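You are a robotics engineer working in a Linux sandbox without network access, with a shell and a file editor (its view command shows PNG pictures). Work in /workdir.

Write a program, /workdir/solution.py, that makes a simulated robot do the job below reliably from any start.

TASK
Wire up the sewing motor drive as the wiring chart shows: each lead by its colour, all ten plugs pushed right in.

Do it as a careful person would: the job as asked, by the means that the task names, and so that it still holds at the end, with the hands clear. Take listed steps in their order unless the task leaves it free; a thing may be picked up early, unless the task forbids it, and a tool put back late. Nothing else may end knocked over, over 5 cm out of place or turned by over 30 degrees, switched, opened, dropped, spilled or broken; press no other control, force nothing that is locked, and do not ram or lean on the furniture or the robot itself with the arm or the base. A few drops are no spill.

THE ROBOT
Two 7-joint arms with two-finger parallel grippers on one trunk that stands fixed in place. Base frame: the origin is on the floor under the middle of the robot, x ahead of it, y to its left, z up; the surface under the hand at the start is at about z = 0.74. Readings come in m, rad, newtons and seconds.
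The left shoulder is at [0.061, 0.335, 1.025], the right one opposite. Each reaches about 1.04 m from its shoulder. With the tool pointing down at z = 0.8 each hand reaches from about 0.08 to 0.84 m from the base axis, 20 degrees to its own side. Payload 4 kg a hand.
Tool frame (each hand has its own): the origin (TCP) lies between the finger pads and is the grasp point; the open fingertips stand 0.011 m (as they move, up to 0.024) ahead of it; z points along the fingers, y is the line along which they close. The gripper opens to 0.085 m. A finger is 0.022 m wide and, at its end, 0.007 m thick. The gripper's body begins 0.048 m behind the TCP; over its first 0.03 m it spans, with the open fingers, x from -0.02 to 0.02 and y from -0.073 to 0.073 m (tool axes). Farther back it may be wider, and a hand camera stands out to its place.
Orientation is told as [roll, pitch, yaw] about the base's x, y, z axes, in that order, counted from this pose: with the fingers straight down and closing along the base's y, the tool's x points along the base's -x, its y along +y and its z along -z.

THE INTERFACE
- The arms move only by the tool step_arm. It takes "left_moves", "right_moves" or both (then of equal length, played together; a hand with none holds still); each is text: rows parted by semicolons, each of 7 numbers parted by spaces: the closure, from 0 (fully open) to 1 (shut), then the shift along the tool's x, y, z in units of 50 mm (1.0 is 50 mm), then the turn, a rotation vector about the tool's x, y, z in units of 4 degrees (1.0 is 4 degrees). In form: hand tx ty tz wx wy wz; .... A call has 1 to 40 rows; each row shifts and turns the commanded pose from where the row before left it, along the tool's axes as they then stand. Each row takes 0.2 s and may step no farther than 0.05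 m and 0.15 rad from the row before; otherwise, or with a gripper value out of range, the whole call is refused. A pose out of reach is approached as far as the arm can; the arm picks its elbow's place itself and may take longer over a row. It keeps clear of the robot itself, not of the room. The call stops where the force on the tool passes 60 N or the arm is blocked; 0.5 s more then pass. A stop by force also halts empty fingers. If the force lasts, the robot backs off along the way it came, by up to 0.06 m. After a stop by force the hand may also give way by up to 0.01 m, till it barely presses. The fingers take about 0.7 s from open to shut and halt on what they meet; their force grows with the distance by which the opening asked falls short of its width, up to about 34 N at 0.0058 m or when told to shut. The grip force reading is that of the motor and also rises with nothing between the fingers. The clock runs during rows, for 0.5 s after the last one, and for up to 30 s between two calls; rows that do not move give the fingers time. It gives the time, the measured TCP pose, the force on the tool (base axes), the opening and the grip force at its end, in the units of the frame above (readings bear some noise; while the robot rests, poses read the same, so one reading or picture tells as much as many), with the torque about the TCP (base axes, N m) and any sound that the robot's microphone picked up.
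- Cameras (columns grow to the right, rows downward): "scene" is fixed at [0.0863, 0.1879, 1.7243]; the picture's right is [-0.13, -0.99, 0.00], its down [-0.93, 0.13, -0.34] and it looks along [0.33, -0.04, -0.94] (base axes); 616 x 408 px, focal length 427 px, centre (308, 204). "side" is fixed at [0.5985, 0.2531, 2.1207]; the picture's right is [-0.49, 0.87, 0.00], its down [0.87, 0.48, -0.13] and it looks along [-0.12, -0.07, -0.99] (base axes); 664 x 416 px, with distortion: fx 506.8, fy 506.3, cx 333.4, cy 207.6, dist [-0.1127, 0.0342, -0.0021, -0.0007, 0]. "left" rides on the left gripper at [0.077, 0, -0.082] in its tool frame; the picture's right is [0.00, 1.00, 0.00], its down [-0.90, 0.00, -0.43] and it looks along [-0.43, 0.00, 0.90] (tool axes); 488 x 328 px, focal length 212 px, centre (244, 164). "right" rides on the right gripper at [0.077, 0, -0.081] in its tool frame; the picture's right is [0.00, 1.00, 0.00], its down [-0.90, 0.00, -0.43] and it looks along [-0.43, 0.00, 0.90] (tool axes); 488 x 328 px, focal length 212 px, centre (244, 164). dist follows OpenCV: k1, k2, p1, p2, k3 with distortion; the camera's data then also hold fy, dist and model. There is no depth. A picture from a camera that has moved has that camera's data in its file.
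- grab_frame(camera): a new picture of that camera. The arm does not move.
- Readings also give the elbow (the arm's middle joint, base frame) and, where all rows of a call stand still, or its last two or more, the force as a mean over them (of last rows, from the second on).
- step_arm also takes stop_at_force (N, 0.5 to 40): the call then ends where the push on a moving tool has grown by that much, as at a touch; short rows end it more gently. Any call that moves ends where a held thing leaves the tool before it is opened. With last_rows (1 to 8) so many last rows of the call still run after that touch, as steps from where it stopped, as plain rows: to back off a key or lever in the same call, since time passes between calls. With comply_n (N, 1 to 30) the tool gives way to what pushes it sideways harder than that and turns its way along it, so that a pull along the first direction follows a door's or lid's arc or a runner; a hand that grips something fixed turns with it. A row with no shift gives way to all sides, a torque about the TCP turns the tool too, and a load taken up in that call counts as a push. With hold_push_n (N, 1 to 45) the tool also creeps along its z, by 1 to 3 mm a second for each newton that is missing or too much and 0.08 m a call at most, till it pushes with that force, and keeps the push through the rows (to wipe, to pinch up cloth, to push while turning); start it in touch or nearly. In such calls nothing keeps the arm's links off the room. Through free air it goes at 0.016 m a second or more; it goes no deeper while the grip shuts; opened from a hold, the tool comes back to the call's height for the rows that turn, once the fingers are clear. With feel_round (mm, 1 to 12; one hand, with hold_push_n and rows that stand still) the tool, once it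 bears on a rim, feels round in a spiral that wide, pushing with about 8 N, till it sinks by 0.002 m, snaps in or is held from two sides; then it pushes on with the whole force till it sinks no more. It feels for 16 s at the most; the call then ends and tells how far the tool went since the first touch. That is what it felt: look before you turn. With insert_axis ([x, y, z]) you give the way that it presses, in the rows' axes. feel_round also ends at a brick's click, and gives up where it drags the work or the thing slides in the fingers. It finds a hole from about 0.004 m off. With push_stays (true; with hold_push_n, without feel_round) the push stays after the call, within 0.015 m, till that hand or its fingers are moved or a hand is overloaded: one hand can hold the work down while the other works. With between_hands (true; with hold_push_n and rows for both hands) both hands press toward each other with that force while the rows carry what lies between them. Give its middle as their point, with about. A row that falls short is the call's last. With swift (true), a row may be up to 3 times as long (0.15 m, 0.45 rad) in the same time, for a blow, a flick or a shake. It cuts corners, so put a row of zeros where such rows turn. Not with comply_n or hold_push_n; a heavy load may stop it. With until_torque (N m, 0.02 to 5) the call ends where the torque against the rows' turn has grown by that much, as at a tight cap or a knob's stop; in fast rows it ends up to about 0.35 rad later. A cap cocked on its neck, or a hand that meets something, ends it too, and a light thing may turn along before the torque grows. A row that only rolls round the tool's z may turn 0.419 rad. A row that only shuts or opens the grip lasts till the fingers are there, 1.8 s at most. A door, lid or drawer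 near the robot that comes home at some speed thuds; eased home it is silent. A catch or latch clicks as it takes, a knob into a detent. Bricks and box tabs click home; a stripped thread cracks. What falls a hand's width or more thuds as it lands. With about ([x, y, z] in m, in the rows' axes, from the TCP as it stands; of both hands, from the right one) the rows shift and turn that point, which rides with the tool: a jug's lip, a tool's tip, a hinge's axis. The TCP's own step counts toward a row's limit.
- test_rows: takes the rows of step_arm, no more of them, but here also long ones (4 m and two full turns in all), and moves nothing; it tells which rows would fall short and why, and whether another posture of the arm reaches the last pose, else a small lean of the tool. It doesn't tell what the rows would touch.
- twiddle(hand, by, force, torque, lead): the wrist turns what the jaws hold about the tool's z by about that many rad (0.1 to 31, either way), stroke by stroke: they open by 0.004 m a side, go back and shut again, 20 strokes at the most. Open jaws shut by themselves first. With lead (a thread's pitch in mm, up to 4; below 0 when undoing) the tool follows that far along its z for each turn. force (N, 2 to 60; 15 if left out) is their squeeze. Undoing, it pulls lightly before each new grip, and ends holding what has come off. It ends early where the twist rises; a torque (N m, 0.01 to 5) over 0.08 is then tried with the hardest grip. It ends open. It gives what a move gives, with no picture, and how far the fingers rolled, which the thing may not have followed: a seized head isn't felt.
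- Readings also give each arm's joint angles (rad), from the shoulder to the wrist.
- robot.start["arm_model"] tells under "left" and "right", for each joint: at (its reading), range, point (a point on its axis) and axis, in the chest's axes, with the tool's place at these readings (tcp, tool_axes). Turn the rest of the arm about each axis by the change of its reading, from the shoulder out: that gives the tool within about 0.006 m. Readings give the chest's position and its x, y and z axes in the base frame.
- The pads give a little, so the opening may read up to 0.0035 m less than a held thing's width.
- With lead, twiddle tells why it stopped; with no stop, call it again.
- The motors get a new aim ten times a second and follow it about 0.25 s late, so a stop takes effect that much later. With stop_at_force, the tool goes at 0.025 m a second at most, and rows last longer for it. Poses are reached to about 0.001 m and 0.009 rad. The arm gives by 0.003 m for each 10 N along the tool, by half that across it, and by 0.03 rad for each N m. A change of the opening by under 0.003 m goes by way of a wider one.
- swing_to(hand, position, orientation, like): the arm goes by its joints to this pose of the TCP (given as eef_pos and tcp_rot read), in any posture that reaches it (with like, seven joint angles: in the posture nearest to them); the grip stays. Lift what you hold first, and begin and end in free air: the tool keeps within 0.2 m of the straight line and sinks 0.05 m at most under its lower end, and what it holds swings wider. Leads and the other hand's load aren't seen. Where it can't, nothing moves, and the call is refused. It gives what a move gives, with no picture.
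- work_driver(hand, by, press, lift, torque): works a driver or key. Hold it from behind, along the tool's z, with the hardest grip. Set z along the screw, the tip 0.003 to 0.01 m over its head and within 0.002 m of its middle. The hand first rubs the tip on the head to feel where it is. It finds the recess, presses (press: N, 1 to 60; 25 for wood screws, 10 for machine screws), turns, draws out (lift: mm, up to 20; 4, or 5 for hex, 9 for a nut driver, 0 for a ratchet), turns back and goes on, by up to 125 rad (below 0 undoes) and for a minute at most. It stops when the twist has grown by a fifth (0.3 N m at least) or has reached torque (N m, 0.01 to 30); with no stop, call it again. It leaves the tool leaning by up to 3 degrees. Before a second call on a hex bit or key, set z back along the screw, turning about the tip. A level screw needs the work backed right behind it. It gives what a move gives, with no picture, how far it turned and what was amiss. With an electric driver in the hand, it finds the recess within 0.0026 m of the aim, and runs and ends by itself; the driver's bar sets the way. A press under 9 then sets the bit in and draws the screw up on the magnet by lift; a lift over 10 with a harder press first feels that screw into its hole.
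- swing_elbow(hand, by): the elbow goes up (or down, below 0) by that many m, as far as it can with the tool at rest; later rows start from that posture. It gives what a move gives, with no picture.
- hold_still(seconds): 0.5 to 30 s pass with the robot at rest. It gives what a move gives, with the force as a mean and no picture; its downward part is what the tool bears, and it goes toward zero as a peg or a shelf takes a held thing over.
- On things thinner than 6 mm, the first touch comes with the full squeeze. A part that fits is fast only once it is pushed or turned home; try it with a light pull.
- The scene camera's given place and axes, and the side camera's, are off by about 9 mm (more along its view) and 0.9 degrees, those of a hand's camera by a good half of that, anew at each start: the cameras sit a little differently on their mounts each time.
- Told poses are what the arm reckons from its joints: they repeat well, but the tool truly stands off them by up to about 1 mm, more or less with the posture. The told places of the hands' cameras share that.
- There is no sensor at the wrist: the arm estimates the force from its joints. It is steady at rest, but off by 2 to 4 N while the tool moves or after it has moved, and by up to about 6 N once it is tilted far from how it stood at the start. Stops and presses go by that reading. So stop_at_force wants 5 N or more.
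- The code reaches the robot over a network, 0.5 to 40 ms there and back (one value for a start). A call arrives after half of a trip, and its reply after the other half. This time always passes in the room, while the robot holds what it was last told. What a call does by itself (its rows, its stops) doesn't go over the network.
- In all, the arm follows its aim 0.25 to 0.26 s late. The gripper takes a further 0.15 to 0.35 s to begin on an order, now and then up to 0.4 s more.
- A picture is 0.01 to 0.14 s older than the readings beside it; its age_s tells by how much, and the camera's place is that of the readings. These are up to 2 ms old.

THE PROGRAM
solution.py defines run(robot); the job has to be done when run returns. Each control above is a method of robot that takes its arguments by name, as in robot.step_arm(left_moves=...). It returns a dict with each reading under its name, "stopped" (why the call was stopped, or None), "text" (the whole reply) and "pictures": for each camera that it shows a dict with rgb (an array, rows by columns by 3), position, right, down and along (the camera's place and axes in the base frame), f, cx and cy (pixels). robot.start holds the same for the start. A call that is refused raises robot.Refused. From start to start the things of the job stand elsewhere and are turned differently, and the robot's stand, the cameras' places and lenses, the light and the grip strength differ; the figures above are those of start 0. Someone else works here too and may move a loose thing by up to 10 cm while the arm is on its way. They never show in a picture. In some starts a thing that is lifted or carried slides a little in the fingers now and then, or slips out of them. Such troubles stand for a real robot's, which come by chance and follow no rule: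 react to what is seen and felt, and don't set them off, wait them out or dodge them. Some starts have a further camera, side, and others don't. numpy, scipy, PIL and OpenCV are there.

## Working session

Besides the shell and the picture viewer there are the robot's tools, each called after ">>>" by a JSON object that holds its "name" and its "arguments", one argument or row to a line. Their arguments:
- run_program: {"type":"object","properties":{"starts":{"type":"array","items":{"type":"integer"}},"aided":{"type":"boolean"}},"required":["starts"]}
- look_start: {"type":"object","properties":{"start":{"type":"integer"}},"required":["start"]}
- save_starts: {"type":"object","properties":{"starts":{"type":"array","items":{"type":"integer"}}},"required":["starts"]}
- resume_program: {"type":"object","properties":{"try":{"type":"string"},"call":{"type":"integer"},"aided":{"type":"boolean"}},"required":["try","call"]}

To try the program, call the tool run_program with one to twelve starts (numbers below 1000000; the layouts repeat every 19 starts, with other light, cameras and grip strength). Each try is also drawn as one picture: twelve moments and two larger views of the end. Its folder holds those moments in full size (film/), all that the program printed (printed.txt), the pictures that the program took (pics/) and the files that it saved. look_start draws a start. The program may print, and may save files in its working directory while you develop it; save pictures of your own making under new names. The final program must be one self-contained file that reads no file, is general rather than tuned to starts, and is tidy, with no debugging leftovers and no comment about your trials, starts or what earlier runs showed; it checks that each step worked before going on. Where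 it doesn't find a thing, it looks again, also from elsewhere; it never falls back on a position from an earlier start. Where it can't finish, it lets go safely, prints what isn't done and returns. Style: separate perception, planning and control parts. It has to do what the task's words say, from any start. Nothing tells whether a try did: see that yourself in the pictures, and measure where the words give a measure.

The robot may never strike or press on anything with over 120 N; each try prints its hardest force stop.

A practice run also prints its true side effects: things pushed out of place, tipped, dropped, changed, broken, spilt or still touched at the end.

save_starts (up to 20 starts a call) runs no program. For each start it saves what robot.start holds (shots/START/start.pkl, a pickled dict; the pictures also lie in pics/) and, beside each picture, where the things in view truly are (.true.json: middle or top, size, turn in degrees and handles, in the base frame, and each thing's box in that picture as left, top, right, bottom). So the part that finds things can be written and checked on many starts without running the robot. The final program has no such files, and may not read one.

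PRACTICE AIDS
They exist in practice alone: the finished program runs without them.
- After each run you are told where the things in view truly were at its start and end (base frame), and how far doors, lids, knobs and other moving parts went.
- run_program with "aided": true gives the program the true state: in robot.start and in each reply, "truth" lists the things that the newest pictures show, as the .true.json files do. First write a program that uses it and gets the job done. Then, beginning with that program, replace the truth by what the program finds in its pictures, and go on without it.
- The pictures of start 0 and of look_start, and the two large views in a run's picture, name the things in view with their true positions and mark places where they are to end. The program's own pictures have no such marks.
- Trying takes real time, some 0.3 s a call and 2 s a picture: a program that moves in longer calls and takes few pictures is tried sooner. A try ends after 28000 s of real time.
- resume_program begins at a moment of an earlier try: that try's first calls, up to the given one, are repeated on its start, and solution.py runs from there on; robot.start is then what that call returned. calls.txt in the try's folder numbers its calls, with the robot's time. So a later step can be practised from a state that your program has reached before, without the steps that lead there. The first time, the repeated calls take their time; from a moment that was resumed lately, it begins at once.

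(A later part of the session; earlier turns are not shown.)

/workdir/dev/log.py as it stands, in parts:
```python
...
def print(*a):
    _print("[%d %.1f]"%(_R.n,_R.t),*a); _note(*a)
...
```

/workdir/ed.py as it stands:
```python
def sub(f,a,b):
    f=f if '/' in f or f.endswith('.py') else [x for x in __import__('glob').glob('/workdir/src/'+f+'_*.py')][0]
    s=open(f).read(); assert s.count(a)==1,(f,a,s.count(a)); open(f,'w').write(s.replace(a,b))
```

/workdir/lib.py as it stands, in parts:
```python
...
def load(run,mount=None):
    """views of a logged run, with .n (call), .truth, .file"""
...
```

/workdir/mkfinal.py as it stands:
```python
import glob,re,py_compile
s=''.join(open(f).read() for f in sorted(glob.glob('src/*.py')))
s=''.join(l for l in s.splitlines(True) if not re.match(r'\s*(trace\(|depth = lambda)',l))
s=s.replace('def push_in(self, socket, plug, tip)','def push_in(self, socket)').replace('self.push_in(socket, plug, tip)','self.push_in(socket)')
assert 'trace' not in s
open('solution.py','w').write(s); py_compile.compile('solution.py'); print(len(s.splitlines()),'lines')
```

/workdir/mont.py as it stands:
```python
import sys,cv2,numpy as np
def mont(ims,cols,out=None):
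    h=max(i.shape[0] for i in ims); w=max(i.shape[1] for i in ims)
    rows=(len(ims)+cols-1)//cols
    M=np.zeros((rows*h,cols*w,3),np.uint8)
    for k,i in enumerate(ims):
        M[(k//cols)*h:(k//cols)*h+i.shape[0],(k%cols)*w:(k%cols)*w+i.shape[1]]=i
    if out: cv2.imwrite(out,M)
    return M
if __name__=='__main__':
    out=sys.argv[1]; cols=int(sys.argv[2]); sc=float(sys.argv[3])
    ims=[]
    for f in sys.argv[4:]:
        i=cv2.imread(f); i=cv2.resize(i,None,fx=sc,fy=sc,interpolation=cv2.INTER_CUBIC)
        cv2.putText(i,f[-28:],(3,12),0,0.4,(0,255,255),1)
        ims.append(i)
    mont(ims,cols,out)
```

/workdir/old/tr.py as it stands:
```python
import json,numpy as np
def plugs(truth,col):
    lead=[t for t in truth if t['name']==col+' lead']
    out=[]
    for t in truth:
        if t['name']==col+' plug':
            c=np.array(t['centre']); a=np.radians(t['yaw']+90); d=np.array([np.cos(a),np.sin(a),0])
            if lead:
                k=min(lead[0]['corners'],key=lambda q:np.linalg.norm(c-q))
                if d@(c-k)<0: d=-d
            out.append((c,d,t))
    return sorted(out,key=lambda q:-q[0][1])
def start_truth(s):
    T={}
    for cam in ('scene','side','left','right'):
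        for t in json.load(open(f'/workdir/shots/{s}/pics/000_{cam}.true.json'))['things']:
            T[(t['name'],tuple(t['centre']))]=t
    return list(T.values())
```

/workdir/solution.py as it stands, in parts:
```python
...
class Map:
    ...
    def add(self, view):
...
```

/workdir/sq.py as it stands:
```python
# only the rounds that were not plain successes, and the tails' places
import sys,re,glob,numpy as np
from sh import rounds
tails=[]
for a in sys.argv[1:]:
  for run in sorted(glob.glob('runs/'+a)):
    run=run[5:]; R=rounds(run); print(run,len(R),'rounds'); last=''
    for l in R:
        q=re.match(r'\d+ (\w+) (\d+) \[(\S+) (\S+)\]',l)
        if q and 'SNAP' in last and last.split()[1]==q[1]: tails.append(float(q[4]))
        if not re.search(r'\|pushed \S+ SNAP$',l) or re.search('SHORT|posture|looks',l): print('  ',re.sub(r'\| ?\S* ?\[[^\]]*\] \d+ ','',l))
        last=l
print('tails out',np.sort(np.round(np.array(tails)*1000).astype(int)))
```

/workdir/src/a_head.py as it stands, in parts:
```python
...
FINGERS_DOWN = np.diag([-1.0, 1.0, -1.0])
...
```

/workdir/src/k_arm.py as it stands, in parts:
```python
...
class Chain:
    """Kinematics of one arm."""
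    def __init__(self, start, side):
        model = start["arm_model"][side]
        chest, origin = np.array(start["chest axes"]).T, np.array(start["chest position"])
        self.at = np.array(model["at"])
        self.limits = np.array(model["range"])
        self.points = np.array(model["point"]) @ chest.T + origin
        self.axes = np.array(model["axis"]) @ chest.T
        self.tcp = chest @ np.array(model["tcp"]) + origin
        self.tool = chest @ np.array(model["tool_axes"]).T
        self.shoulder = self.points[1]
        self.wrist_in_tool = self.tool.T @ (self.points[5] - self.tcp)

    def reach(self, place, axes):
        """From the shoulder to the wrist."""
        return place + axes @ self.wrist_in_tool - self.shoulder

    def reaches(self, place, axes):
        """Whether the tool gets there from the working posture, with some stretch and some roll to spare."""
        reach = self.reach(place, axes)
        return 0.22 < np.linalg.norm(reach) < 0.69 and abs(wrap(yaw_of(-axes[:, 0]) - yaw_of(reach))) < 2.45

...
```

```bash
cd /workdir && cat lib.py t15.py dev/log.py; ls runs | tail -15
```

```text
import glob,pickle,sys
for _f in sorted(glob.glob('/workdir/src/[a-y]*.py')): exec(compile(open(_f).read(),_f,'exec'))
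from mont import mont
np.set_printoptions(precision=4,suppress=True,linewidth=200)
from tr import *
def load(run,mount=None):
    """views of a logged run, with .n (call), .truth, .file"""
    mount=np.zeros(6) if mount is None else mount
    L=pickle.load(open(f'/workdir/runs/{run}/log.pkl','rb'))
    files=sorted(glob.glob(f'/workdir/runs/{run}/pics/*_left.png'))
    grabs=[e for e in L if e[1]=='grab_frame']
    files=[f for f in files if not f.endswith('/000_left.png')]
    out=[];last=None
    for n,name,k,e in L:
        if 'left_eef_pos' in e: last=e
        if name=='grab_frame' and k['camera']=='left' and len(out)<len(files):
            p=dict(e['pictures']['left']); f=files[len(out)]; p['rgb']=cv2.imread(f)[...,::-1]
            v=View(p,np.array(last['left_eef_pos']),Rotation.from_euler('xyz',last['left_tcp_rot']).as_matrix()@FINGERS_DOWN,mount)
            v.n=n; v.truth=e.get('truth'); v.file=f; v.reply=last; out.append(v)
    return out
PAL=np.array([[0,0,0],[0,0,255],[230,200,0],[255,0,0],[0,170,0]],np.float32)
def draw(m,P=()):
    im=np.full(m.seen.shape+(3,),255,np.float32); im[~m.seen]=200; im[m.bulky]=(255,200,255)
    for l,c in zip(m.leads,PAL): im=im*(1-l[...,None])+c*l[...,None]
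    im=np.ascontiguousarray(im.astype(np.uint8))
    for p in P:
        h=heading(p.yaw); s=heading(p.yaw+np.pi/2)
        q=m.cells(np.array([p.centre+a*h+b*s for a,b in((-.012,-.009),(.012,-.009),(.03,0),(.012,.009),(-.012,.009))]))
        cv2.polylines(im,[(q*16).astype(np.int32)],True,(255,0,255),1,cv2.LINE_AA,4)
        pts,_=m.cable(p,0.2); 
        for q in m.cells(pts)[::2]: cv2.circle(im,(int(q[0]*16),int(q[1]*16)),16,(0,255,255),-1,cv2.LINE_AA,4)
    return np.ascontiguousarray(im[:,::-1])
def calibrated(r):
    V=load(r); pads,m=find_pads(V[:8])
    for v in V: v.mount=m
    white=table_colour(V[0]); e=find_board(V[0],white)
    face=Edge(e.at(0,-0.003),e.yaw,e.left,e.right)
    m,face,so,res=adjust(find_sockets(V[2:8],face,10),face,pads,m)
    for v in V: v.mount=m
    return V,face,white,so
def true_plugs(truth,col):
    out=[]
    lead=[t for t in truth if t['name']==col+' lead']
    for t in truth:
        if t['name']==col+' plug':
            c=np.array(t['centre']); 
            if not lead: continue
            k=np.array(min(lead[0]['corners'],key=lambda q:np.linalg.norm(c-q)))
            d=c-k; d/=np.linalg.norm(d)
            out.append((c+d*(-0.001 if col=='green' else 0.0015),np.arctan2(d[1],d[0])))
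    return out
def session(run):
    c=pickle.load(open(f'/workdir/runs/{run}/cal.pkl','rb'))
    V=load(run,c['mount']); return {v.n:v for v in V},Edge(**c['face']),c['white'],[Socket(**s) for s in c['sockets']]
def map_at(S,*ns):
    V,face,white,_=S; m=Map(face,white)
    for n in ns: m.add(V[n])
    return m
def crop(m,im,centre,r=70):
    c=m.cells(centre); x=int(im.shape[1]-1-c[0]); y=int(c[1])
    return cv2.copyMakeBorder(im,r,r,r,r,cv2.BORDER_CONSTANT)[y:y+2*r,x:x+2*r]
def flat_of(m,v):
    return np.ascontiguousarray(np.clip(v.sample(v.rgb,m.points),0,255).astype(np.uint8)[:,::-1])
def closes(run):
    """(call, colour, centre) of the close looks"""
    import re
    out=[]
    for l in open(f'/workdir/runs/{run}/trace.txt'):
        q=re.match(r'\[(\d+) .*overview (\w+) \(\d+, array\(\[\s*(\S+)\s*,\s*(\S+)\s*\]',l)
        if q: out.append((int(q[1]),COLOURS.index(q[2]),np.array([float(q[3]),float(q[4]),LYING_Z])))
    return out
from t14 import *
import glob,time
N='kbyrg'; st=pickle.load(open('shots/12/start.pkl','rb'))
for k,run in RUNS.items():
    S=session(run); ns=first_overview(run); m=map_at(S,*ns); so=S[3]
    for s in so: s.filled=False
    t=time.time(); P=Planner(m,so,Chain(st,'left'),[]); t=time.time()-t; s=P.next_step(P.next_lead(Counter()))
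    print(k,N[s.plug.colour],s.socket.number,s.hoist,'out %.3f'%m.face.out_of(s.plug.centre),'effort %.1f'%P.effort(s.plug),[N[c] for c in range(5) if m.reaches_edge(c)],'%.2f'%t)


import pickle as _pickle, time as _time, traceback as _tb
class _Log:
    def __init__(self, robot):
        self._r=robot; self.start=robot.start; self.Refused=robot.Refused; self.log=[]; self.n=0; self.truth={}; self.t=0
    def __getattr__(self,name):
        f=getattr(self._r,name)
        def call(**k):
            r=f(**k); self.n+=1
            self.t=r.get('time_s',self.t)
            e={a:b for a,b in r.items() if a!='pictures'}
            e['pictures']={c:{a:b for a,b in p.items() if a!='rgb'} for c,p in r.get('pictures',{}).items()}
            self.log.append((self.n,name,k,e))
            if 'truth' in r: self.truth=r['truth']
            return r
        return call
    def save(self):
        _pickle.dump(self.log,open('log.pkl','wb'))
_print=print
def print(*a):
    _print("[%d %.1f]"%(_R.n,_R.t),*a); _note(*a)
def logged(job):
    def run(robot):
        global _R
        np.set_printoptions(precision=4,suppress=True,linewidth=200)
        _R=_Log(robot)
        try: job(_R)
        except Exception: _print(_tb.format_exc()[-400:])
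        finally: _R.save()
    return run
024_start3013
024_start3014
024_start3015
024_start3019
024_start3020
025_start4009
025_start4012
025_start4015
025_start4016
025_start4017
025_start4019
025_start4022
025_start4023
025_start4024
025_start4027
```

```bash
cd /workdir && cat > t22.py <<'E'
from lib import *
st=pickle.load(open('shots/12/start.pkl','rb')); ch=Chain(st,'left')
rows=[]
for run in sorted(glob.glob('runs/02[345]_*')):
    L=pickle.load(open(run+'/log.pkl','rb'))
    for n,name,k,e in L:
        if name=='step_arm' and 'left_moves' in k:
            p=np.array(e['left_eef_pos']); A=Rotation.from_euler('xyz',e['left_tcp_rot']).as_matrix()@FINGERS_DOWN
            r=np.linalg.norm(ch.reach(p,A)); q=np.array(e['left_joint angles'])
            rows.append((r,run[5:],n,'out of reach' in e['text'],p,q))
rows.sort(key=lambda r:r[0])
for r in rows[:30]: print('%.3f'%r[0],r[1],r[2],r[3],r[4],r[5].round(2))
print(ch.limits, ch.shoulder)
print('oor')
for r in rows:
    if r[3]: print('%.3f'%r[0],r[1],r[2],r[4],r[5].round(2))
E
python3 t22.py
```

```text
0.245 025_start4009 98 True [0.2932 0.3091 0.7746] [ 0.09  0.49  0.02  2.53  3.05 -0.13  0.01]
0.245 025_start4009 97 False [0.2913 0.3093 0.7884] [ 0.13  0.43  0.04  2.53  3.06 -0.18 -0.01]
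0.245 025_start4009 99 False [0.2934 0.3092 0.7747] [ 0.1   0.49  0.02  2.53  3.05 -0.13  0.01]
0.246 025_start4009 139 True [0.2809 0.2487 0.7672] [ 0.37  0.52  0.03  2.53  2.96 -0.1  -0.48]
0.246 025_start4009 140 False [0.281  0.2487 0.7673] [ 0.37  0.52  0.03  2.53  2.96 -0.1  -0.48]
0.246 025_start4009 87 True [0.2752 0.3096 0.8274] [ 0.19  0.26  0.12  2.53  3.06 -0.36 -0.  ]
0.246 025_start4009 88 False [0.2752 0.3096 0.8274] [ 0.19  0.26  0.12  2.53  3.06 -0.36 -0.  ]
0.247 025_start4009 138 False [0.2792 0.249  0.7884] [ 0.49  0.43  0.19  2.53  2.7  -0.2  -0.21]
0.253 025_start4009 96 False [0.2913 0.3083 0.8082] [ 0.62  0.4   0.68  2.52  2.45 -0.39  0.68]
0.255 025_start4009 137 False [0.2793 0.2492 0.8086] [ 1.03  0.46  0.91  2.52  2.28 -0.48  0.31]
0.257 025_start4009 150 False [0.2979 0.2539 0.7643] [ 0.75  0.59  0.6   2.51  1.94 -0.34  0.63]
0.257 025_start4009 151 False [0.2979 0.2539 0.7643] [ 0.75  0.59  0.6   2.51  1.94 -0.34  0.63]
0.258 025_start4015 215 False [0.317  0.3544 0.7651] [ 0.7   0.7   0.88  2.51  1.87 -0.4  -0.16]
0.258 025_start4015 216 False [0.3172 0.3543 0.7655] [ 0.7   0.7   0.89  2.51  1.87 -0.4  -0.17]
0.261 025_start4009 149 False [0.2963 0.2546 0.7883] [ 0.87  0.53  0.76  2.5   2.16 -0.43  0.44]
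0.262 025_start4015 214 False [0.3158 0.3519 0.7895] [ 0.82  0.65  1.04  2.5   2.08 -0.47 -0.33]
0.263 025_start4009 110 False [0.3168 0.3126 0.7644] [ 0.46  0.58  0.53  2.48  2.02 -0.31  0.89]
0.263 025_start4015 217 False [0.3177 0.3513 0.7853] [ 0.79  0.65  1.    2.49  2.06 -0.45 -0.32]
0.263 023_start2000 197 False [0.2984 0.271  0.7651] [ 0.99  0.67  0.81  2.49  2.06 -0.37 -0.76]
0.264 025_start4009 109 False [0.3173 0.3122 0.7644] [ 0.46  0.58  0.53  2.48  2.02 -0.31  0.88]
0.264 023_start2000 198 False [0.2987 0.2706 0.7654] [ 1.    0.67  0.81  2.49  2.06 -0.37 -0.76]
0.266 023_start1998 118 False [0.3161 0.2834 0.764 ] [ 0.66  0.61  0.65  2.48  1.95 -0.39  1.17]
0.266 023_start1998 117 False [0.316  0.2824 0.7643] [ 0.66  0.61  0.65  2.48  1.95 -0.39  1.17]
0.268 025_start4009 108 False [0.315  0.3123 0.7881] [ 0.58  0.52  0.7   2.47  2.22 -0.42  0.72]
0.269 025_start4009 148 False [0.2972 0.2537 0.8088] [ 0.98  0.48  0.89  2.48  2.31 -0.5   0.31]
0.269 025_start4015 213 False [0.3168 0.3515 0.8102] [ 0.91  0.61  1.17  2.48  2.22 -0.54 -0.44]
0.269 023_start2000 199 False [0.2985 0.268  0.7849] [ 1.09  0.63  0.94  2.48  2.21 -0.46 -0.87]
0.271 023_start2000 196 False [0.2967 0.2687 0.7894] [ 1.12  0.63  0.98  2.47  2.25 -0.48 -0.91]
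0.271 025_start4009 125 False [0.307  0.2385 0.7642] [ 0.91  0.65  0.78  2.47  1.93 -0.48  0.28]
0.272 025_start4009 124 False [0.3082 0.2385 0.7645] [ 0.91  0.65  0.78  2.46  1.93 -0.48  0.28]
[[-3.0543  3.0543]
 [-2.1991  2.1991]
 [-3.0543  3.0543]
 [ 0.0349  2.5307]
 [-3.0543  3.0543]
 [-2.042   2.042 ]
 [-3.0543  3.0543]] [0.059  0.3353 1.0247]
oor
0.245 025_start4009 98 [0.2932 0.3091 0.7746] [ 0.09  0.49  0.02  2.53  3.05 -0.13  0.01]
0.246 025_start4009 139 [0.2809 0.2487 0.7672] [ 0.37  0.52  0.03  2.53  2.96 -0.1  -0.48]
0.246 025_start4009 87 [0.2752 0.3096 0.8274] [ 0.19  0.26  0.12  2.53  3.06 -0.36 -0.  ]
0.740 023_start2002 289 [ 0.4152 -0.2872  0.9003] [ 1.1   1.3   1.48  0.08  1.69 -1.83 -1.02]
0.740 023_start2002 277 [ 0.4084 -0.2905  0.8978] [ 1.09  1.3   1.3   0.03  1.85 -1.83 -1.06]
0.740 023_start2002 265 [ 0.4123 -0.288   0.8977] [ 1.08  1.3   1.34  0.04  1.8  -1.84 -1.05]
0.740 023_start2002 271 [ 0.4107 -0.288   0.8954] [ 1.11  1.3   1.31  0.09  1.86 -1.83 -1.02]
0.740 023_start2002 259 [ 0.4093 -0.2899  0.8951] [ 1.09  1.3   1.33  0.04  1.83 -1.83 -1.05]
0.740 023_start2002 283 [ 0.4054 -0.2953  0.8988] [ 1.12  1.3   1.4   0.09  1.76 -1.82 -1.03]
0.740 023_start2002 253 [ 0.4074 -0.2938  0.8964] [ 1.09  1.3   1.35  0.04  1.81 -1.83 -1.05]
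0.740 023_start2003 235 [ 0.3602 -0.3169  0.8929] [ 1.16  1.3   1.14  0.04  2.   -1.82 -1.13]
0.740 023_start2002 169 [ 0.409  -0.2957  0.8843] [ 1.09  1.31  1.01  0.04  2.15 -1.8   0.24]
0.741 025_start4027 313 [ 0.3512 -0.3256  0.8791] [ 1.16  1.33  0.64  0.03  2.51 -1.79  0.27]
0.741 024_start3020 231 [ 0.3497 -0.3268  0.8814] [ 1.17  1.32  0.67  0.04  2.48 -1.78  0.36]
```

```bash
cd /workdir && python3 sh.py 023_start2002:225-320 2>&1 | cut -c1-200 | head -60; python3 sq.py '025*' | cut -c1-220 | head -50
```

```text
023_start2002
  228 red 6 [-0.145 0.237] -91 0.96 'H' |z-0.5 c0.00 | [-4.1 -0.7 20.6] 89 |pushed -1.4 SNAP
  252 red 9 [-0.454 0.112] -90 0.6 '' |z-35.5 c- |lost 
  258 red 9 [-0.453 0.112] -91 0.6 '' |z-35.5 c- |lost 
  264 red 9 [-0.455 0.112] -91 0.6 '' |z-35.5 c- |lost 
  270 red 9 [-0.455 0.112] -82 0.52 '' |z-35.5 c- |lost 
  276 red 9 [-0.448 0.113] -91 0.5 '' |lost 
  282 red 9 [-0.454 0.112] -91 0.64 '' |z-35.5 c- |lost 
  288 red 9 [-0.455 0.112] -90 0.69 '' |z-35.5 c- |lost 
  294 red 9 'unseen' |cable l0 c0.04 0.241,-0.039,6>0.139,-0.144,71
  309 red 9 [-0.264 0.213] -92 0.95 '' |z-0.5 c0.00 | [-6. 0.4 21.2] 90 |pushed -2.8 SNAP
025_start4009 16 rounds
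   22 black 1 [0.198 0.102] 90 0.99 '' looks2 |z0.5 c0.62 |pushed -0.7 SNAP
   84 blue 5 'unseen' |cable l0 c0.05 0.230,0.260,0>0.133,0.155,71 |missed 14.4 mm wide 63.9 mm off.
   93 blue 5 'unseen' |cable l0 c0.18 0.213,0.260,0>0.124,0.165,71 |missed 14.7 mm wide 11.3 mm off.
   104 blue 5 'unseen' |cable l0 c0.60 0.188,0.263,12>0.112,0.179,71
   119 blue 5 [0.238 0.141] 46 0.53 '' |z-35.5 c3.64 |cable l0 c0.80 0.196,0.188,37>0.156,0.208,37
   134 blue 5 'unseen' |cable l0 c0.00 0.225,0.200,18>0.136,0.152,71 |missed 15.4 mm wide 4.1 mm off.
   145 blue 5 'unseen' |cable l0 c0.15 0.207,0.205,18>0.126,0.163,71
   184 green 10 [-0.204 0.271] -117 0.77 '' |z-0.5 c0.00 |pushed -15.8  |felt -3.3 SNAP
025_start4012 12 rounds
   22 blue 2 [0.234 0.046] 92 0.96 'H' |z0.5 c- |plug l-14 c0.24 0.046,0.234,92>0.096,0.274,92
   55 blue 5 [-0.099 0.034] -58 0.98 '' |z-0.5 c- |plug l20 c0.43 0.038,-0.092,-58>0.088,-0.102,-80
025_start4015 12 rounds
   58 blue 2 [0.273 0.04] 92 0.98 'H' |z0.5 c- |drag r0.0 o0 yaw0 t6 l0 gap11.5 cost1.20 out0.034 a |touched [0.0001 0.0005 0.0006]
   69 blue 2 [-0.104 0.046] -89 0.98 'H' |z-0.5 c- |plug l14 c0.24 0.046,-0.104,-89>0.086,-0.214,-89
025_start4016 11 rounds
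   40 blue 5 [-0.136 0.043] -67 0.96 '' |z-0.5 c- |cable l0 c1.04 0.084,-0.031,-86>0.134,0.069,-86
025_start4017 12 rounds
   58 blue 2 [-0.134 0.033] -87 0.99 'H' |z0.5 c- |plug l20 c0.72 0.033,-0.126,-87>0.083,0.024,-64
   97 blue 5 [-0.105 0.216] -102 0.98 '' |z-0.5 c0.69 |missed 20.4 mm wide 5.6 mm off.
   126 green 7 [-0.146 0.115] -91 0.97 'H' |z-0.5 c0.00 |pushed -11.9  |felt 0.5 SNAP
025_start4019 14 rounds
   22 blue 2 [0.201 0.024] 83 0.95 '' |z0.5 c- |drag r0.0 o0 yaw0 t6 l0 gap11.5 cost1.20 out0.020 a |touched [0.0004 -0.0004 0.0004]
   33 blue 2 [0.2 0.041] 84 0.97 '' |z-0.5 c- |plug l-20 c0.35 0.041,0.200,84>0.091,0.200,106
   66 blue 5 [-0.142 0.02] -63 0.95 '' |z-0.5 c- |cable l0 c0.98 0.064,-0.049,-51>0.144,-0.009,-51
   99 black 1 [-0.227 0.046] -102 0.97 'H' |z-0.5 c- |plug l14 c0.24 0.046,-0.227,-102>0.096,-0.237,-102
025_start4022 22 rounds
   22 blue 2 [0.252 0.064] 94 0.96 '' |z-0.5 c2.22 |cable l-8 c1.08 0.055,0.179,85>0.085,0.189,85
   37 blue 2 [0.265 0.08] 84 0.95 '' looks2 |z-0.5 c0.00 |pushed 0.5 SNAP
   75 black 1 [0.163 0.03] 90 0.97 'H' |z0.5 c- |drag r0.0 o0 yaw0 t6 l0 gap11.5 cost1.20 out0.024 a |touched [0.0006 0.0005 0.0007]
   86 black 1 [0.163 0.051] 90 0.94 'H' |z0.5 c- |plug l-14 c0.24 0.051,0.163,90>0.150,0.243,113
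   167 green 10 [-0.289 0.052] -53 0.9 '' |z-0.5 c- |cable l0 c1.40 0.127,-0.137,-69>0.237,-0.106,-69
   182 green 10 [-0.24 0.14] -34 0.96 '' |z-0.5 c0.00 |pushed -12.0  |felt 0.1 SNAP
   202 yellow 4 [0.13 0.161] 100 0.78 'H' |z-0.5 c4.19 |cable l0 c0.92 0.142,0.039,86>0.102,0.039,86
   pressed 7 0.0 [0.2 0.1 0.] [0. 0. 0.] False
   361 green 7 [0.061 0.09] 68 0.73 '' |z-0.5 c3.95 |cable l0 c1.46 0.147,-0.108,-70>0.137,-0.228,-70
   376 green 7 [-0.041 0.137] 64 0.83 '' |z-0.5 c9.09 |cable l0 c0.80 0.161,-0.111,70>0.101,-0.081,70
   391 green 7 [-0.024 0.139] 98 0.85 '' |z-3.5 c4.68 |cable l0 c0.92 0.147,-0.113,50>0.137,-0.023,50
   406 green 7 [0.018 0.152] 95 0.93 '' |z-2.5 c4.57 |cable l0 c1.10 0.165,-0.100,69>0.105,-0.181,69
   421 green 7 [-0.028 0.168] 69 0.93 '' |z-2.5 c1.12 |pushed -12.4  |felt -7.7  |again -8.4  |again -6.6  |again -6.2  |again -3.9  |again -4.8 
   455 green 7 [-0.029 0.17] 69 0.92 '' |z-2.5 c1.13 |pushed -12.2  |felt -7.2  |again -5.2  |again -4.6  |again 0.6 SNAP
025_start4023 11 rounds
   106 red 6 [0.274 0.129] 80 0.97 'H' looks2 |z-0.5 c0.63 |pushed -0.0 SNAP
   151 green 7 [0.193 0.104] 83 0.96 'H' |z-0.5 c1.48 |plug l0 c0.26 0.104,0.193,83>0.084,0.183,-7
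025_start4024 10 rounds
025_start4027 21 rounds
   40 yellow 4 [0.042 0.057] 79 0.95 '' |z-0.5 c1.49 |cable l-8 c0.96 0.067,-0.011,85>0.117,0.059,85
   73 black 1 [-0.28 0.05] -65 0.96 'H' looks2 |z-0.5 c0.13 |pushed 1.3 SNAP
   99 black 3 [0.004 0.112] 63 0.9 '' |z-1.5 c2.51 |plug l0 c2.70 0.112,0.004,63>0.072,-0.036,40
   114 black 3 [-0.018 0.088] 30 0.95 '' |z-0.5 c3.30 |plug l0 c1.89 0.081,-0.014,30>0.111,0.056,52
```

```bash
cd /workdir && python3 - <<'E'
from ed import *
sub('src/k_arm.py','0.22 < np.linalg.norm(reach)','0.253 < np.linalg.norm(reach)')
E
python3 t15.py | tail -20; python3 mkfinal.py && python3 - <<'E'
import ast,re
s=open('/workdir/solution.py').read(); t=ast.parse(s)
names=set()
for n in ast.walk(t):
    if isinstance(n,(ast.FunctionDef,ast.ClassDef)): names.add(n.name)
    if isinstance(n,(ast.Import,ast.ImportFrom)):
        for a in n.names: names.add(a.asname or a.name)
    if isinstance(n,ast.Name) and isinstance(n.ctx,ast.Store): names.add(n.id)
    if isinstance(n,ast.Attribute) and isinstance(n.ctx,ast.Store): names.add(n.attr)
    if isinstance(n,ast.arg): names.add(n.arg)
print('used once:',[n for n in names if len(re.findall(r'\b'+n+r'\b',s))<2])
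for f in ast.walk(t):
    if isinstance(f,ast.FunctionDef):
        st={n.id for n in ast.walk(f) if isinstance(n,ast.Name) and isinstance(n.ctx,ast.Store)}|{a.arg for a in f.args.args}
        ld={n.id for n in ast.walk(f) if isinstance(n,ast.Name) and isinstance(n.ctx,ast.Load)}
        if st-ld-{'_','self'}: print(f.name,st-ld)
print(max(len(l) for l in s.splitlines()), [w for w in ('truth','open(','pickle','trace','aided') if w in s])
E
```

```text
0 k 3 False out 0.052 effort 0.3 [] 0.01
1 g 7 True out 0.132 effort 0.6 [] 0.02
2 k 1 False out 0.081 effort 0.4 [] 0.02
3 b 2 True out 0.047 effort 1.3 [] 0.01
4 r 6 False out 0.068 effort 0.1 [] 0.02
5 b 2 True out 0.084 effort 0.0 [] 0.01
6 k 3 False out 0.062 effort 0.2 [] 0.02
7 b 2 False out 0.078 effort 0.0 [] 0.01
8 k 3 False out 0.076 effort 0.1 [] 0.01
9 k 1 True out 0.034 effort 1.4 [] 0.01
10 b 2 False out 0.025 effort 2.2 [] 0.02
11 k 3 False out 0.043 effort 1.5 [] 0.02
12 k 1 False out 0.093 effort 0.1 [] 0.02
13 b 2 False out 0.065 effort 1.2 [] 0.01
14 b 2 True out 0.068 effort 0.1 [] 0.01
15 k 3 False out 0.101 effort 0.1 [] 0.01
16 k 1 True out 0.053 effort 1.4 [] 0.02
17 k 3 False out 0.095 effort 0.3 [] 0.01
18 r 6 True out 0.161 effort 0.2 ['r'] 0.02
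1302 lines
used once: ['limits']
press_home {'start'}
128 []
```

```bash
cd /workdir && cat src/b_view.py src/c_board.py src/d_fingers.py src/e_sockets.py src/f_chart.py
```

```text
# ------------------------------------------------------------------ perception: cameras

class View:
    """A picture taken with the tool at place and axes. mount: the camera's shift and turn on the hand."""

    def __init__(self, picture, place, axes, mount):
        self.rgb = np.asarray(picture["rgb"], np.float32)
        self.focal = np.array([picture["f"], picture.get("fy", picture["f"])])
        self.centre = np.array([picture["cx"], picture["cy"]]) - 0.5
        self.place, self.axes, self.mount = place, axes, mount

    def pose(self, mount=None):
        """Place and axes of the camera."""
        mount = self.mount if mount is None else mount
        return self.place + self.axes @ (CAMERA_IN_TOOL + mount[:3]), self.axes @ CAMERA_AXES @ turn(mount[3:])

    def project(self, points, mount=None):
        place, axes = self.pose(mount)
        local = (points - place) @ axes
        return local[..., :2] / np.maximum(local[..., 2:], 1e-3) * self.focal + self.centre

    def project_own(self, points, mount=None):
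        """Pixels of points that are given in the tool frame."""
        return self.project(self.place + points @ self.axes.T, mount)

    def on_plane(self, pixels, point, normal):
        place, axes = self.pose()
        flat = (np.asarray(pixels, float) - self.centre) / self.focal
        rays = np.concatenate([flat, np.ones_like(flat[..., :1])], -1) @ axes.T
        return place + rays * (((point - place) @ normal) / (rays @ normal))[..., None]

    def sample(self, image, points, outside=0.0):
        """The values of an image of this view at a grid of points."""
        return lookup(image, self.project(points), outside)


def lookup(image, pixels, outside=0.0):
    pixels = np.clip(pixels, -1e4, 1e4).astype(np.float32)
    return cv2.remap(image, pixels[..., 0], pixels[..., 1], cv2.INTER_LINEAR,
                     borderMode=cv2.BORDER_CONSTANT, borderValue=(outside,) * 4)


def grid(origin, down, across, rows, columns):
    """Points origin + row * down + column * across."""
    return origin + np.multiply.outer(rows, down)[:, None] + np.multiply.outer(columns, across)[None]


def blur(image, sigma):
    return cv2.GaussianBlur(image, (0, 0), sigma)


def disc(radius):
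    return cv2.getStructuringElement(cv2.MORPH_ELLIPSE, (2 * int(radius) + 1,) * 2)


# ------------------------------------------------------------------ perception: the board

@dataclass
class Edge:
    """A level line across the robot's front: through point, its normal at the heading yaw."""
    point: np.ndarray
    yaw: float
    left: float = 0.0
    right: float = 0.0

    @property
    def inward(self):
        return heading(self.yaw)

    @property
    def middle(self):
        return (self.left + self.right) / 2

    @property
    def along(self):
        return heading(self.yaw + np.pi / 2)

    def at(self, along, out=0.0, z=TABLE_Z):
        return at_height(self.point + along * self.along - out * self.inward, z)

    def out_of(self, points):
        return (self.point - points) @ self.inward

    def along_of(self, points):
        return (points - self.point) @ self.along

    def on_board(self, points):
        along = self.along_of(points)
        return (self.out_of(points) < BOARD_LIP) & (along > self.right - 0.01) & (along < self.left + 0.01)


def table_colour(view):
    """The colour of the bare table, from the part of it below the camera."""
    place, _ = view.pose()
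    span = np.arange(-1.0, 1.0, 0.02) * (place[2] - TABLE_Z)
    points = grid(at_height(place, TABLE_Z), [1, 0, 0], [0, 1, 0], 0.35 * span + 0.03, span)
    values = view.sample(view.rgb, points, -1e4).reshape(-1, 3)
    values = values[values.min(1) > 0]
    values = values[values.sum(1) >= np.percentile(values.sum(1), 50)]
    return np.median(values, 0).astype(np.float32)


def find_board(view, white):
    """The wooden board's front edge with its two ends, or None."""
    step = 0.002
    outs, alongs = np.arange(-0.30, 0.20, step), np.arange(-0.65, 0.65, step)
    image = woodiness(view.rgb / white)
    best, best_score = None, 0.0
    for yaw in np.radians(np.arange(-15, 15.1, 0.5)):
        edge = Edge(np.array([0.55, 0.05, TABLE_Z + 0.008]), yaw)
        points = grid(edge.point, -edge.inward, edge.along, outs, alongs)
        wood = view.sample(image, points)
        ridge = np.clip(wood[:-7] - wood[7:], 0, 0.15)
        for row in np.argsort(-ridge.sum(1))[:3]:
            run = longest_run(ndimage.uniform_filter1d(ridge[row], 3) > 0.05)
            if 0.45 < len(run) * step < 0.75 and ridge[row, run].sum() > best_score:
                best_score = ridge[row, run].sum()
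                best = Edge(edge.at(0.0, outs[row] + 0.004), yaw, alongs[run[-1]], alongs[run[0]])
    return best


def longest_run(found):
    runs, _ = ndimage.label(ndimage.binary_closing(found, np.ones(7)))
    return np.flatnonzero(found & (runs == np.argmax(np.bincount(runs, found))))


def woodiness(flat):
    hue, saturation, value = cv2.split(cv2.cvtColor(blur(flat, 0.7), cv2.COLOR_RGB2HSV))
    return (saturation * (np.abs(hue - 33) < 15) * (value > 0.2)).astype(np.float32)


# ------------------------------------------------------------------ perception: the camera's place on the hand

def pad_outline():
    """Points on the outline of the open finger pads (tool frame), and points just outside of them."""
    half, tip, root = 0.011, 0.0090, -0.0248
    edges = [((half, 0.0450, tip), (half, 0.0480, tip), (0, 0, 1), 6),
             ((0.008, 0.0414, tip), (-0.004, 0.0414, tip), (0, -1, 0), 6),
             ((-half, 0.0430, 0.004), (-half, 0.0430, -0.021), (0, -1, 0), 8),
             ((-half, 0.0440, root), (-half, 0.0455, root), (0, 0, -1), 2),
             ((half, 0.0495, 0.007), (half, 0.0495, 0.002), (0, 1, 0), 4)]
    points = np.vstack([np.linspace(first, last, count) for first, last, _, count in edges])
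    along = np.vstack([np.tile(np.subtract(last, first), (count, 1)) for first, last, _, count in edges])
    outward = np.vstack([np.tile(out, (count, 1)) for _, _, out, count in edges])
    return [np.vstack([part, part * [1, -1, 1]]) for part in (points, along, outward * 0.001)]


def find_pads(views):
    """The pads' outline in pictures of the open hand: tool points, their pixels and the outline's normals."""
    view = views[0]
    grey = blur(np.mean([each.rgb.mean(2) for each in views], 0), 0.7)
    points, along, outward = pad_outline()
    pixels = view.project_own(points)
    normals = (view.project_own(points + 0.01 * along) - pixels) @ [[0, 1], [-1, 0]]
    normals *= np.sign(np.sum(normals * (view.project_own(points + outward) - pixels), 1, keepdims=True))
    normals /= np.linalg.norm(normals, axis=1, keepdims=True)

    span = np.arange(-0.018, 0.0181, 0.0012)
    shifts = np.stack(np.meshgrid(span, span, span), -1).reshape(-1, 1, 3)
    tried = view.project_own(points - shifts, np.zeros(6))
    shade = np.log(grey + 10)
    contrast = lookup(shade, tried + 2 * normals) - lookup(shade, tried - 2 * normals)
    mount = np.r_[shifts[np.argmax(np.minimum(contrast, 0.9).sum(1)), 0], 0, 0, 0]

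    for reach in (3.0, 2.0):
        steps = np.arange(-reach, reach + 0.01, 0.1)
        lines = view.project_own(points, mount)[:, None] + steps[:, None] * normals[:, None]
        slope = lookup(grey, lines + 0.7 * normals[:, None]) - lookup(grey, lines - 0.7 * normals[:, None])
        weight = np.maximum(slope - 0.6 * slope.max(1, keepdims=True), 1e-9)
        pads = points, (lines * weight[..., None]).sum(1) / weight.sum(1, keepdims=True), normals
        mount = least_squares(lambda tried_mount: mount_misfit(view, pads, tried_mount), mount,
                              loss="soft_l1", x_scale=0.005).x
    return pads, mount


def mount_misfit(view, pads, mount):
    points, pixels, normals = pads
    off = np.sum((view.project_own(points, mount) - pixels) * normals, 1)
    return np.r_[off / 0.7, mount[:3] / 0.005, mount[3:] / 0.004]


# ------------------------------------------------------------------ perception: the sockets

def ring(inner, outer):
    """A filter that averages between two radii (pixels)."""
    span = np.arange(-np.ceil(outer) - 1, np.ceil(outer) + 2)
    radius = np.hypot(*np.meshgrid(span, span))
    weight = np.clip(radius - inner + 0.5, 0, 1) * np.clip(outer - radius + 0.5, 0, 1)
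    return (weight / weight.sum()).astype(np.float32)


def peak_near(image, row, column):
    """The middle of the hill that a pixel lies on, to a fraction of a pixel."""
    span = np.arange(-4, 5)
    for _ in range(3):
        patch = cv2.getRectSubPix(image, (9, 9), (float(column), float(row)))
        weight = np.maximum(patch - 0.6 * patch.max(), 1e-9)
        row, column = row + weight.sum(1) @ span / weight.sum(), column + weight.sum(0) @ span / weight.sum()
    return row, column


def find_holes(view, face):
    """Round holes in plain surroundings on the plane of the fronts: their places and how clear they are."""
    step = 0.0005
    corner = face.at(face.along_of(view.place) - 0.125, 0.0, TABLE_Z + 0.012)
    points = grid(corner, UP, face.along, np.arange(0, 0.06, step), np.arange(0, 0.25, step))
    shade = np.log(view.sample(view.rgb.mean(2), points) + 25)
    contrast = np.max([cv2.filter2D(shade, -1, ring(radius, radius + 2)) - cv2.filter2D(shade, -1, ring(-1, radius - 2))
                       for radius in (4.0, 6.0)], 0)
    angles = np.arange(0, 2 * np.pi, np.pi / 12)
    circle = np.array([np.cos(angles), np.sin(angles)]).T
    smooth, holes = blur(shade, 1.0), []
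    for row, column in np.argwhere((contrast == ndimage.maximum_filter(contrast, 13)) & (contrast > 0.04)):
        exact = np.array(peak_near(contrast, row, column))
        around = lookup(smooth, exact[::-1] + np.multiply.outer(np.arange(4, 19), circle))
        around = around - around.mean(1, keepdims=True)
        uneven = (around - around @ circle @ circle.T * 2 / len(angles)).std()
        clarity = min(contrast[row, column], 0.3) / (uneven + 0.005)
        if clarity > 3:
            holes.append((corner + step * (exact[0] * UP + exact[1] * face.along), clarity))
    return holes


def find_sockets(views, face, count):
    """Sightings (view, pixel, socket) of the row of sockets, numbered from the left, or None."""
    seen = [(view, point, clarity) for view in views for point, clarity in find_holes(view, face)
            if face.right < face.along_of(point) < face.left]
    if len(seen) < count:
        return None
    points, clarity = np.array([each[1] for each in seen]), np.array([each[2] for each in seen])
    along = face.along_of(points)
    lines = [np.abs(points[:, 2] - z - slope * (along - along.mean())) < 0.002
             for z in np.arange(TABLE_Z + 0.015, TABLE_Z + 0.07, 0.001) for slope in np.arange(-0.03, 0.031, 0.005)]
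    row = np.flatnonzero(max(lines, key=lambda inside: (clarity[inside] ** 2).sum()))
    row = row[np.argsort(-along[row])]
    groups = np.split(row, np.flatnonzero(np.diff(along[row]) < -0.008) + 1)
    strength = np.array([clarity[group].sum() for group in groups] + [0.0])
    order = np.argsort(-strength)
    if len(groups) < count or strength[order[count]] > 0.7 * strength[order[count - 1]]:
        return None
    return [(seen[index][0], seen[index][0].project(points[index]), socket)
            for socket, group in enumerate(sorted(order[:count])) for index in groups[group]]


def adjust(sightings, face, pads, mount):
    """Fit the camera's mount, the plane of the fronts and the sockets to all sightings and to the pads."""
    count = sightings[-1][2] + 1
    first = {socket: view.on_plane(pixel, face.point, face.inward) for view, pixel, socket in sightings}
    start = np.array([[face.along_of(first[socket]), first[socket][2]] for socket in range(count)])

    def unpack(values):
        plane = Edge(face.at(0.0, values[6]), face.yaw + values[7], face.left, face.right)
        return values[:6], plane, np.array([plane.at(along, 0.0, z) for along, z in values[8:].reshape(-1, 2)])

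    def misfit(values):
        tried, _, sockets = unpack(values)
        off = np.array([view.project(sockets[socket], tried) - pixel for view, pixel, socket in sightings])
        return np.r_[off.ravel() / 0.5, np.diff(sockets[:, 2]) / 0.0005, mount_misfit(sightings[0][0], pads, tried)]

    fit = least_squares(misfit, np.r_[mount, 0.0, 0.0, start.ravel()], loss="soft_l1", x_scale=0.005)
    return (*unpack(fit.x), np.median(np.abs(fit.fun[:2 * len(sightings)])))


# ------------------------------------------------------------------ perception: colours and the chart

def ink_of(image, radius):
    """How much of each primary is missing, compared with the light ground within radius (pixels)."""
    ground = blur(cv2.morphologyEx(blur(image, 1.0), cv2.MORPH_CLOSE, disc(radius)), radius / 3)
    return 1 - image / np.maximum(ground, 1.0)


def tint_of(ink):
    """Hue as the angle of a complex number, and the colour's strength as its size."""
    return -ink @ np.exp(2j * np.pi / 3 * np.arange(3)).astype(np.complex64)


def colour_of(ink, least=0.15):
    """The index into COLOURS that fits the ink best: black where its tint is less than least."""
    tint = tint_of(ink)
    nearest = np.argmax((tint[..., None] * np.exp(-1j * np.radians(HUES)).astype(np.complex64)).real, -1)
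    return np.where(np.abs(tint) > least * ink.max(-1), nearest + 1, 0)


def read_chart(view):
    """The colour that belongs into each socket, from the left, or None.

    The chart marks the sockets with a row of dots, two of each colour.
    """
    upright = np.ascontiguousarray(view.rgb[::-1, ::-1])
    ink = blur(ink_of(upright, 5), 1.2)
    height, width = ink.shape[:2]
    wanted = sorted(2 * list(range(len(COLOURS))))
    votes = Counter()
    for slope in np.arange(-0.12, 0.121, 0.015):
        sheared = cv2.warpAffine(ink, np.array([[1, 0, 0], [slope, 1, -slope * width / 2]]), (width, height))
        depth, colour = sheared.max(2), colour_of(sheared)
        dots = depth - ndimage.grey_opening(depth, (1, 11))
        dots *= dots == ndimage.maximum_filter1d(dots, 7, 1)
        for row in np.flatnonzero((dots > 0.15).sum(1) >= len(wanted)):
            *best, spare = np.argsort(-dots[row])[:len(wanted) + 1]
            order = colour[row, sorted(best)].tolist()
            if sorted(order) == wanted:
                votes[tuple(order)] += (dots[row, best[-1]] - dots[row, spare]) ** 2
    (order, most), (_, second) = (votes.most_common(2) + [(None, 0)] * 2)[:2]
    return list(order) if most > 0.05 and most > 3 * second else None
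```

```bash
cd /workdir && cat src/g_leads.py
```

```text
# ------------------------------------------------------------------ perception: the leads on the table

@dataclass
class Plug:
    """A plug that lies on the table: the middle of its body and the heading of its pin."""
    colour: int
    centre: np.ndarray
    yaw: float
    score: float


def ramp(values, none, full):
    return np.clip((values - none) / (full - none), 0, 1)


def patch(along, across, step=0.0015):
    """Points that cover two stripes, mirrored about an axis, as (along, across) rows."""
    one, other = (np.linspace(low, high, int((high - low) / step) + 2) for low, high in (along, across))
    return np.stack(np.meshgrid(one, np.r_[other, -other]), -1).reshape(-1, 2)


PLUG_PATTERN = [(patch((-0.0105, 0.0105), (0.0035, 0.0055), 0.001), 0.6),
                (patch((-0.0110, 0.0110), (0.0010, 0.0020)), 0.2),
                (patch((-0.0300, -0.014), (0.0005, 0.0015)), 0.2),
                (patch((-0.0120, 0.0120), (0.0085, 0.0105)), -0.4),
                (patch((-0.0260, -0.016), (0.0065, 0.0085)), -0.2),
                (patch((0.01400, 0.0190), (0.0040, 0.0065)), -0.25),
                (patch((0.02600, 0.0360), (0.0005, 0.0035)), -0.3)]


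def lead_layers(flat, seen):
    """A layer for each colour, from 0 to 1, of a picture of the table in which bare table is white.

    The light on the table is estimated anew from what looks bare, so that soft shadows drop out.
    """
    light = cv2.dilate(blur(flat.min(2), 1.0), disc(13))
    ground = blur(cv2.erode(np.where(seen, light, 9).astype(np.float32), disc(13)).clip(0.05, 1.5), 2.0)[..., None]
    for _ in range(4):
        ink = (1 - flat / ground) * seen[..., None]
        depth = ink.max(2)
        solid = ramp(depth / np.maximum(cv2.dilate(blur(depth, 1.0), disc(5)), 0.4), 0.45, 0.75)
        bare = np.dstack([flat, np.ones_like(depth)]) * (seen & (cv2.dilate(solid, disc(2)) < 0.7))[..., None]
        sums = blur(bare, 3.0) + 0.03 * blur(bare, 8.0) + 1e-5
        ground = np.maximum(sums[..., :3] / sums[..., 3:], 0.05)
    mean = blur(ink * solid[..., None], 1.3) / (blur(solid, 1.3)[..., None] + 1e-4)
    pure = mean / np.clip(mean.max(2, keepdims=True) / 0.75, 0.3, 1.0)
    tint = tint_of(pure) / np.maximum(1 - pure.min(2), 0.3)
    layers = [ramp(np.abs(tint), 0.6 * least, 1.3 * least)
              * ramp(np.abs(np.angle(tint * np.exp(-1j * np.radians(hue)))), 0.55, 0.35)
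              for hue, least in zip(HUES, LEAST_TINTS)]
    black = (1 - np.max(layers, 0)) * ramp(ink.min(2), 0.2, 0.4) * ramp(np.abs(tint), 0.4, 0.25)
    return np.array([cv2.morphologyEx(layer * solid, cv2.MORPH_CLOSE, disc(3)) for layer in (black, *layers)])


class Map:
    """The table in front of the board, in cells of a millimetre, each as the nearest view shows it.

    leads holds a layer for each colour, maybe the same with the places where it could be hidden;
    bulky marks large things.
    """
    CELL = 0.001

    def __init__(self, face, white):
        self.face, self.white = face, white
        self.corner = face.at(face.right - 0.13, 0.0, LYING_Z)
        self.points = grid(self.corner, -face.inward, face.along,
                           np.arange(0, TABLE_DEPTH, self.CELL), np.arange(0, face.left - face.right + 0.25, self.CELL))
        self.distance = np.full(self.points.shape[:2], np.inf)
        self.leads = np.zeros((len(COLOURS), *self.distance.shape), np.float32)
        self.bulky = np.zeros(self.distance.shape, bool)
        self.seen, self.maybe, self.found = None, None, {}

    def add(self, view):
        open_part = np.ones(view.rgb.shape[:2], np.float32)
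        open_part[int(view.project_own(np.array([0.011, 0.0, 0.011]))[1]) - 4:] = 0
        open_part[:, :2] = open_part[:, -2:] = open_part[:2] = 0
        seen = (view.sample(open_part, self.points) > 0.99) & ~self.face.on_board(self.points)
        flat = view.sample(view.rgb / self.white, self.points) * seen[..., None]
        tinted = np.abs(tint_of(flat)) > 0.25 * np.maximum(flat.max(2), 0.1)
        bulky = cv2.dilate(cv2.morphologyEx(tinted.astype(np.uint8), cv2.MORPH_OPEN, disc(14)), disc(4)) > 0
        distance = np.where(seen, np.linalg.norm(self.points - view.pose()[0], axis=2), np.inf)
        nearer = distance < self.distance
        self.leads[:, nearer] = lead_layers(flat, seen & ~bulky)[:, nearer]
        self.bulky[nearer], self.distance[nearer] = bulky[nearer], distance[nearer]
        self.seen, self.found = np.isfinite(self.distance), {}
        self.maybe = np.maximum(self.leads, 0.4 * np.maximum(self.leads.max(0), ~self.seen))

    def cells(self, points):
        return (points - self.corner) @ np.array([self.face.along, -self.face.inward]).T / self.CELL

    def under(self, layer, pattern, centres, yaws, outside=0.0):
        """A layer's values under a pattern of (along, across) rows, a row of values for each pose."""
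        yaws = np.atleast_1d(yaws)[:, None] - self.face.yaw
        along, across = pattern.T / self.CELL
        offsets = np.stack([along * np.sin(yaws) + across * np.cos(yaws),
                            across * np.sin(yaws) - along * np.cos(yaws)], -1)
        return lookup(layer, self.cells(np.atleast_2d(centres))[:, None] + offsets, outside)

    def plugs(self, colour):
        """What looks like a plug of that colour, the likeliest first."""
        if colour not in self.found:
            thick = blur(self.leads[colour], 4.0) * (cv2.dilate(self.bulky.astype(np.uint8), disc(12)) == 0)
            spots = self.points[(thick == ndimage.maximum_filter(thick, 17)) & (thick > 0.5)]
            fits = [self.fit_plug(colour, spot, side) for spot in spots for side in np.arange(4) * np.pi / 2]
            self.found[colour] = plugs = []
            for plug in sorted(fits, key=lambda each: -each.score):
                if plug.score > 0.5 and all(np.linalg.norm(plug.centre - other.centre) > 0.015 for other in plugs):
                    plugs.append(plug)
        return self.found[colour]

    def fit_plug(self, colour, centre, yaw):
        """The plug that fits best near a place and a heading. One with no cable behind it counts for less."""
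        own = self.leads[colour]
        for shift, twists in ((0.0025, np.arange(-40, 41, 10)), (0.001, np.arange(-6, 7, 3)), (0.0004, np.arange(-2, 3))):
            ahead, aside, turned = (each.ravel() for each in np.meshgrid(np.arange(-2, 3), np.arange(-2, 3), twists))
            centres, yaws = centre + shift * np.c_[ahead, aside, 0 * ahead], yaw + np.radians(turned)
            scores = sum(weight * self.under(self.maybe[colour] if weight > 0 else own, pattern, centres, yaws).mean(1)
                         for pattern, weight in PLUG_PATTERN)
            centre, yaw = centres[scores.argmax()], yaws[scores.argmax()]
        plug = Plug(colour, centre, wrap(yaw), scores.max())
        if plug.score > 0.5:
            plug.score -= 0.03 * (10 - len(self.cable(plug, 0.05)[0]))
        return plug

    def reaches_edge(self, colour):
        """Whether the lead runs out of the map at the table's front edge."""
        rim = (self.face.out_of(self.points) > TABLE_DEPTH - 0.03) & ~ndimage.binary_erosion(self.seen, iterations=7)
        return (self.leads[colour][rim] > 0.7).sum() > 10

    def overlaps(self):
        """For each two colours, the length of the stretch on which their leads cross or touch.

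        Leads that are wound round each other have a long one.
        """
        near = []
        for layer in self.leads:
            pieces, _ = ndimage.label(blur(layer, 1.0) > 0.5)
            large = np.bincount(pieces.ravel())[pieces] > 100
            near.append(cv2.dilate((large & (pieces > 0)).astype(np.uint8), disc(3)) > 0)
        lengths = np.zeros((len(COLOURS), len(COLOURS)))
        for one, other in combinations(range(len(COLOURS)), 2):
            points = self.points[near[one] & near[other]]
            lengths[one, other] = np.linalg.norm(np.ptp(points, axis=0)) if len(points) else 0.0
        return lengths + lengths.T

    def strands(self, colour):
        """Points on the cable of that colour, wherever it lies in the open, and its heading at each."""
        own, yaws = blur(self.leads[colour], 1.0), np.radians(np.arange(0, 180, 6))
        middle = blur(own, 1.5)
        points = self.points[(middle > 0.5) & (middle == ndimage.maximum_filter(middle, 5))]
        strands = []
        for point in points:
            scores = (self.under(own, patch((-0.015, 0.015), (0.0, 0.0005)), point, yaws).mean(1)
                      - self.under(own, patch((-0.015, 0.015), (0.005, 0.008)), point, yaws).mean(1))
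            if scores.max() > 0.6:
                strands.append((point, yaws[scores.argmax()]))
        return strands

    def cable(self, plug, length):
        """Points along the plug's cable, 5 mm apart, and the heading toward the plug at each."""
        probe = np.c_[-np.arange(0.002, 0.02, 0.002), np.zeros(9)]
        own = blur(self.maybe[plug.colour] * self.seen, 1.0)
        bends = np.radians(np.arange(-24, 25, 3))
        points, yaws = [plug.centre - (BODY_LENGTH / 2 + BOOT_LENGTH) * heading(plug.yaw)], [plug.yaw]
        while len(points) < length / 0.005:
            scores = self.under(own, probe, points[-1], yaws[-1] + bends).mean(1) - 0.3 * bends ** 2
            if scores.max() < 0.25:
                break
            yaws.append(yaws[-1] + bends[scores.argmax()])
            points.append(points[-1] - 0.005 * heading(yaws[-1]))
        return np.array(points), ndimage.uniform_filter1d(np.array(yaws), 3)
```

```bash
cd /workdir && python3 - <<'E'
from ed import *
sub('src/k_arm.py','        self.limits = np.array(model["range"])\n','')
s=open('mkfinal.py').read()
s=s.replace("assert 'trace' not in s","s=s.replace('        start = arm.place\\n        socket.filled','        socket.filled')\nassert 'trace' not in s")
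open('mkfinal.py','w').write(s)
E
grep -n "limits" src/*.py t*.py dev/*.py | head; python3 mkfinal.py && grep -n -A16 "def press_home" solution.py && mkdir -p old/v7 && cp src/*.py old/v7/ && cp solution.py old/final_026.py
```

```text
t22.py:13:print(ch.limits, ch.shoulder)
1300 lines
1259:    def press_home(self, socket):
1260-        """Feel for the plug in its socket and push it once more: work on the other leads may have loosened it."""
1261-        arm, axes = self.arm, self.socket_axes(socket, TILT)
1262-        place = socket.place - (BODY_LENGTH / 2 + GRIP_BEHIND + 0.001) * self.face.inward - axes @ [0.0, 0.0, 0.019]
1263-        above = place - 0.035 * axes[:, 2] - 0.005 * self.face.inward
1264-        arm.move((at_height(above, 0.86), axes), (above, axes), opening=0.025)
1265-        arm.move((place, axes), step=0.005, stop_at_force=10)
1266-        arm.grip(0.0)
1267-        socket.filled = arm.holds_plug
1268-        if socket.filled:
1269-            self.push(0.03)
1270-        self.let_go(0.025)
1271-
1272-    def work(self):
1273-        self.survey()
1274-        while True:
1275-            self.wire_loose_plugs()
```

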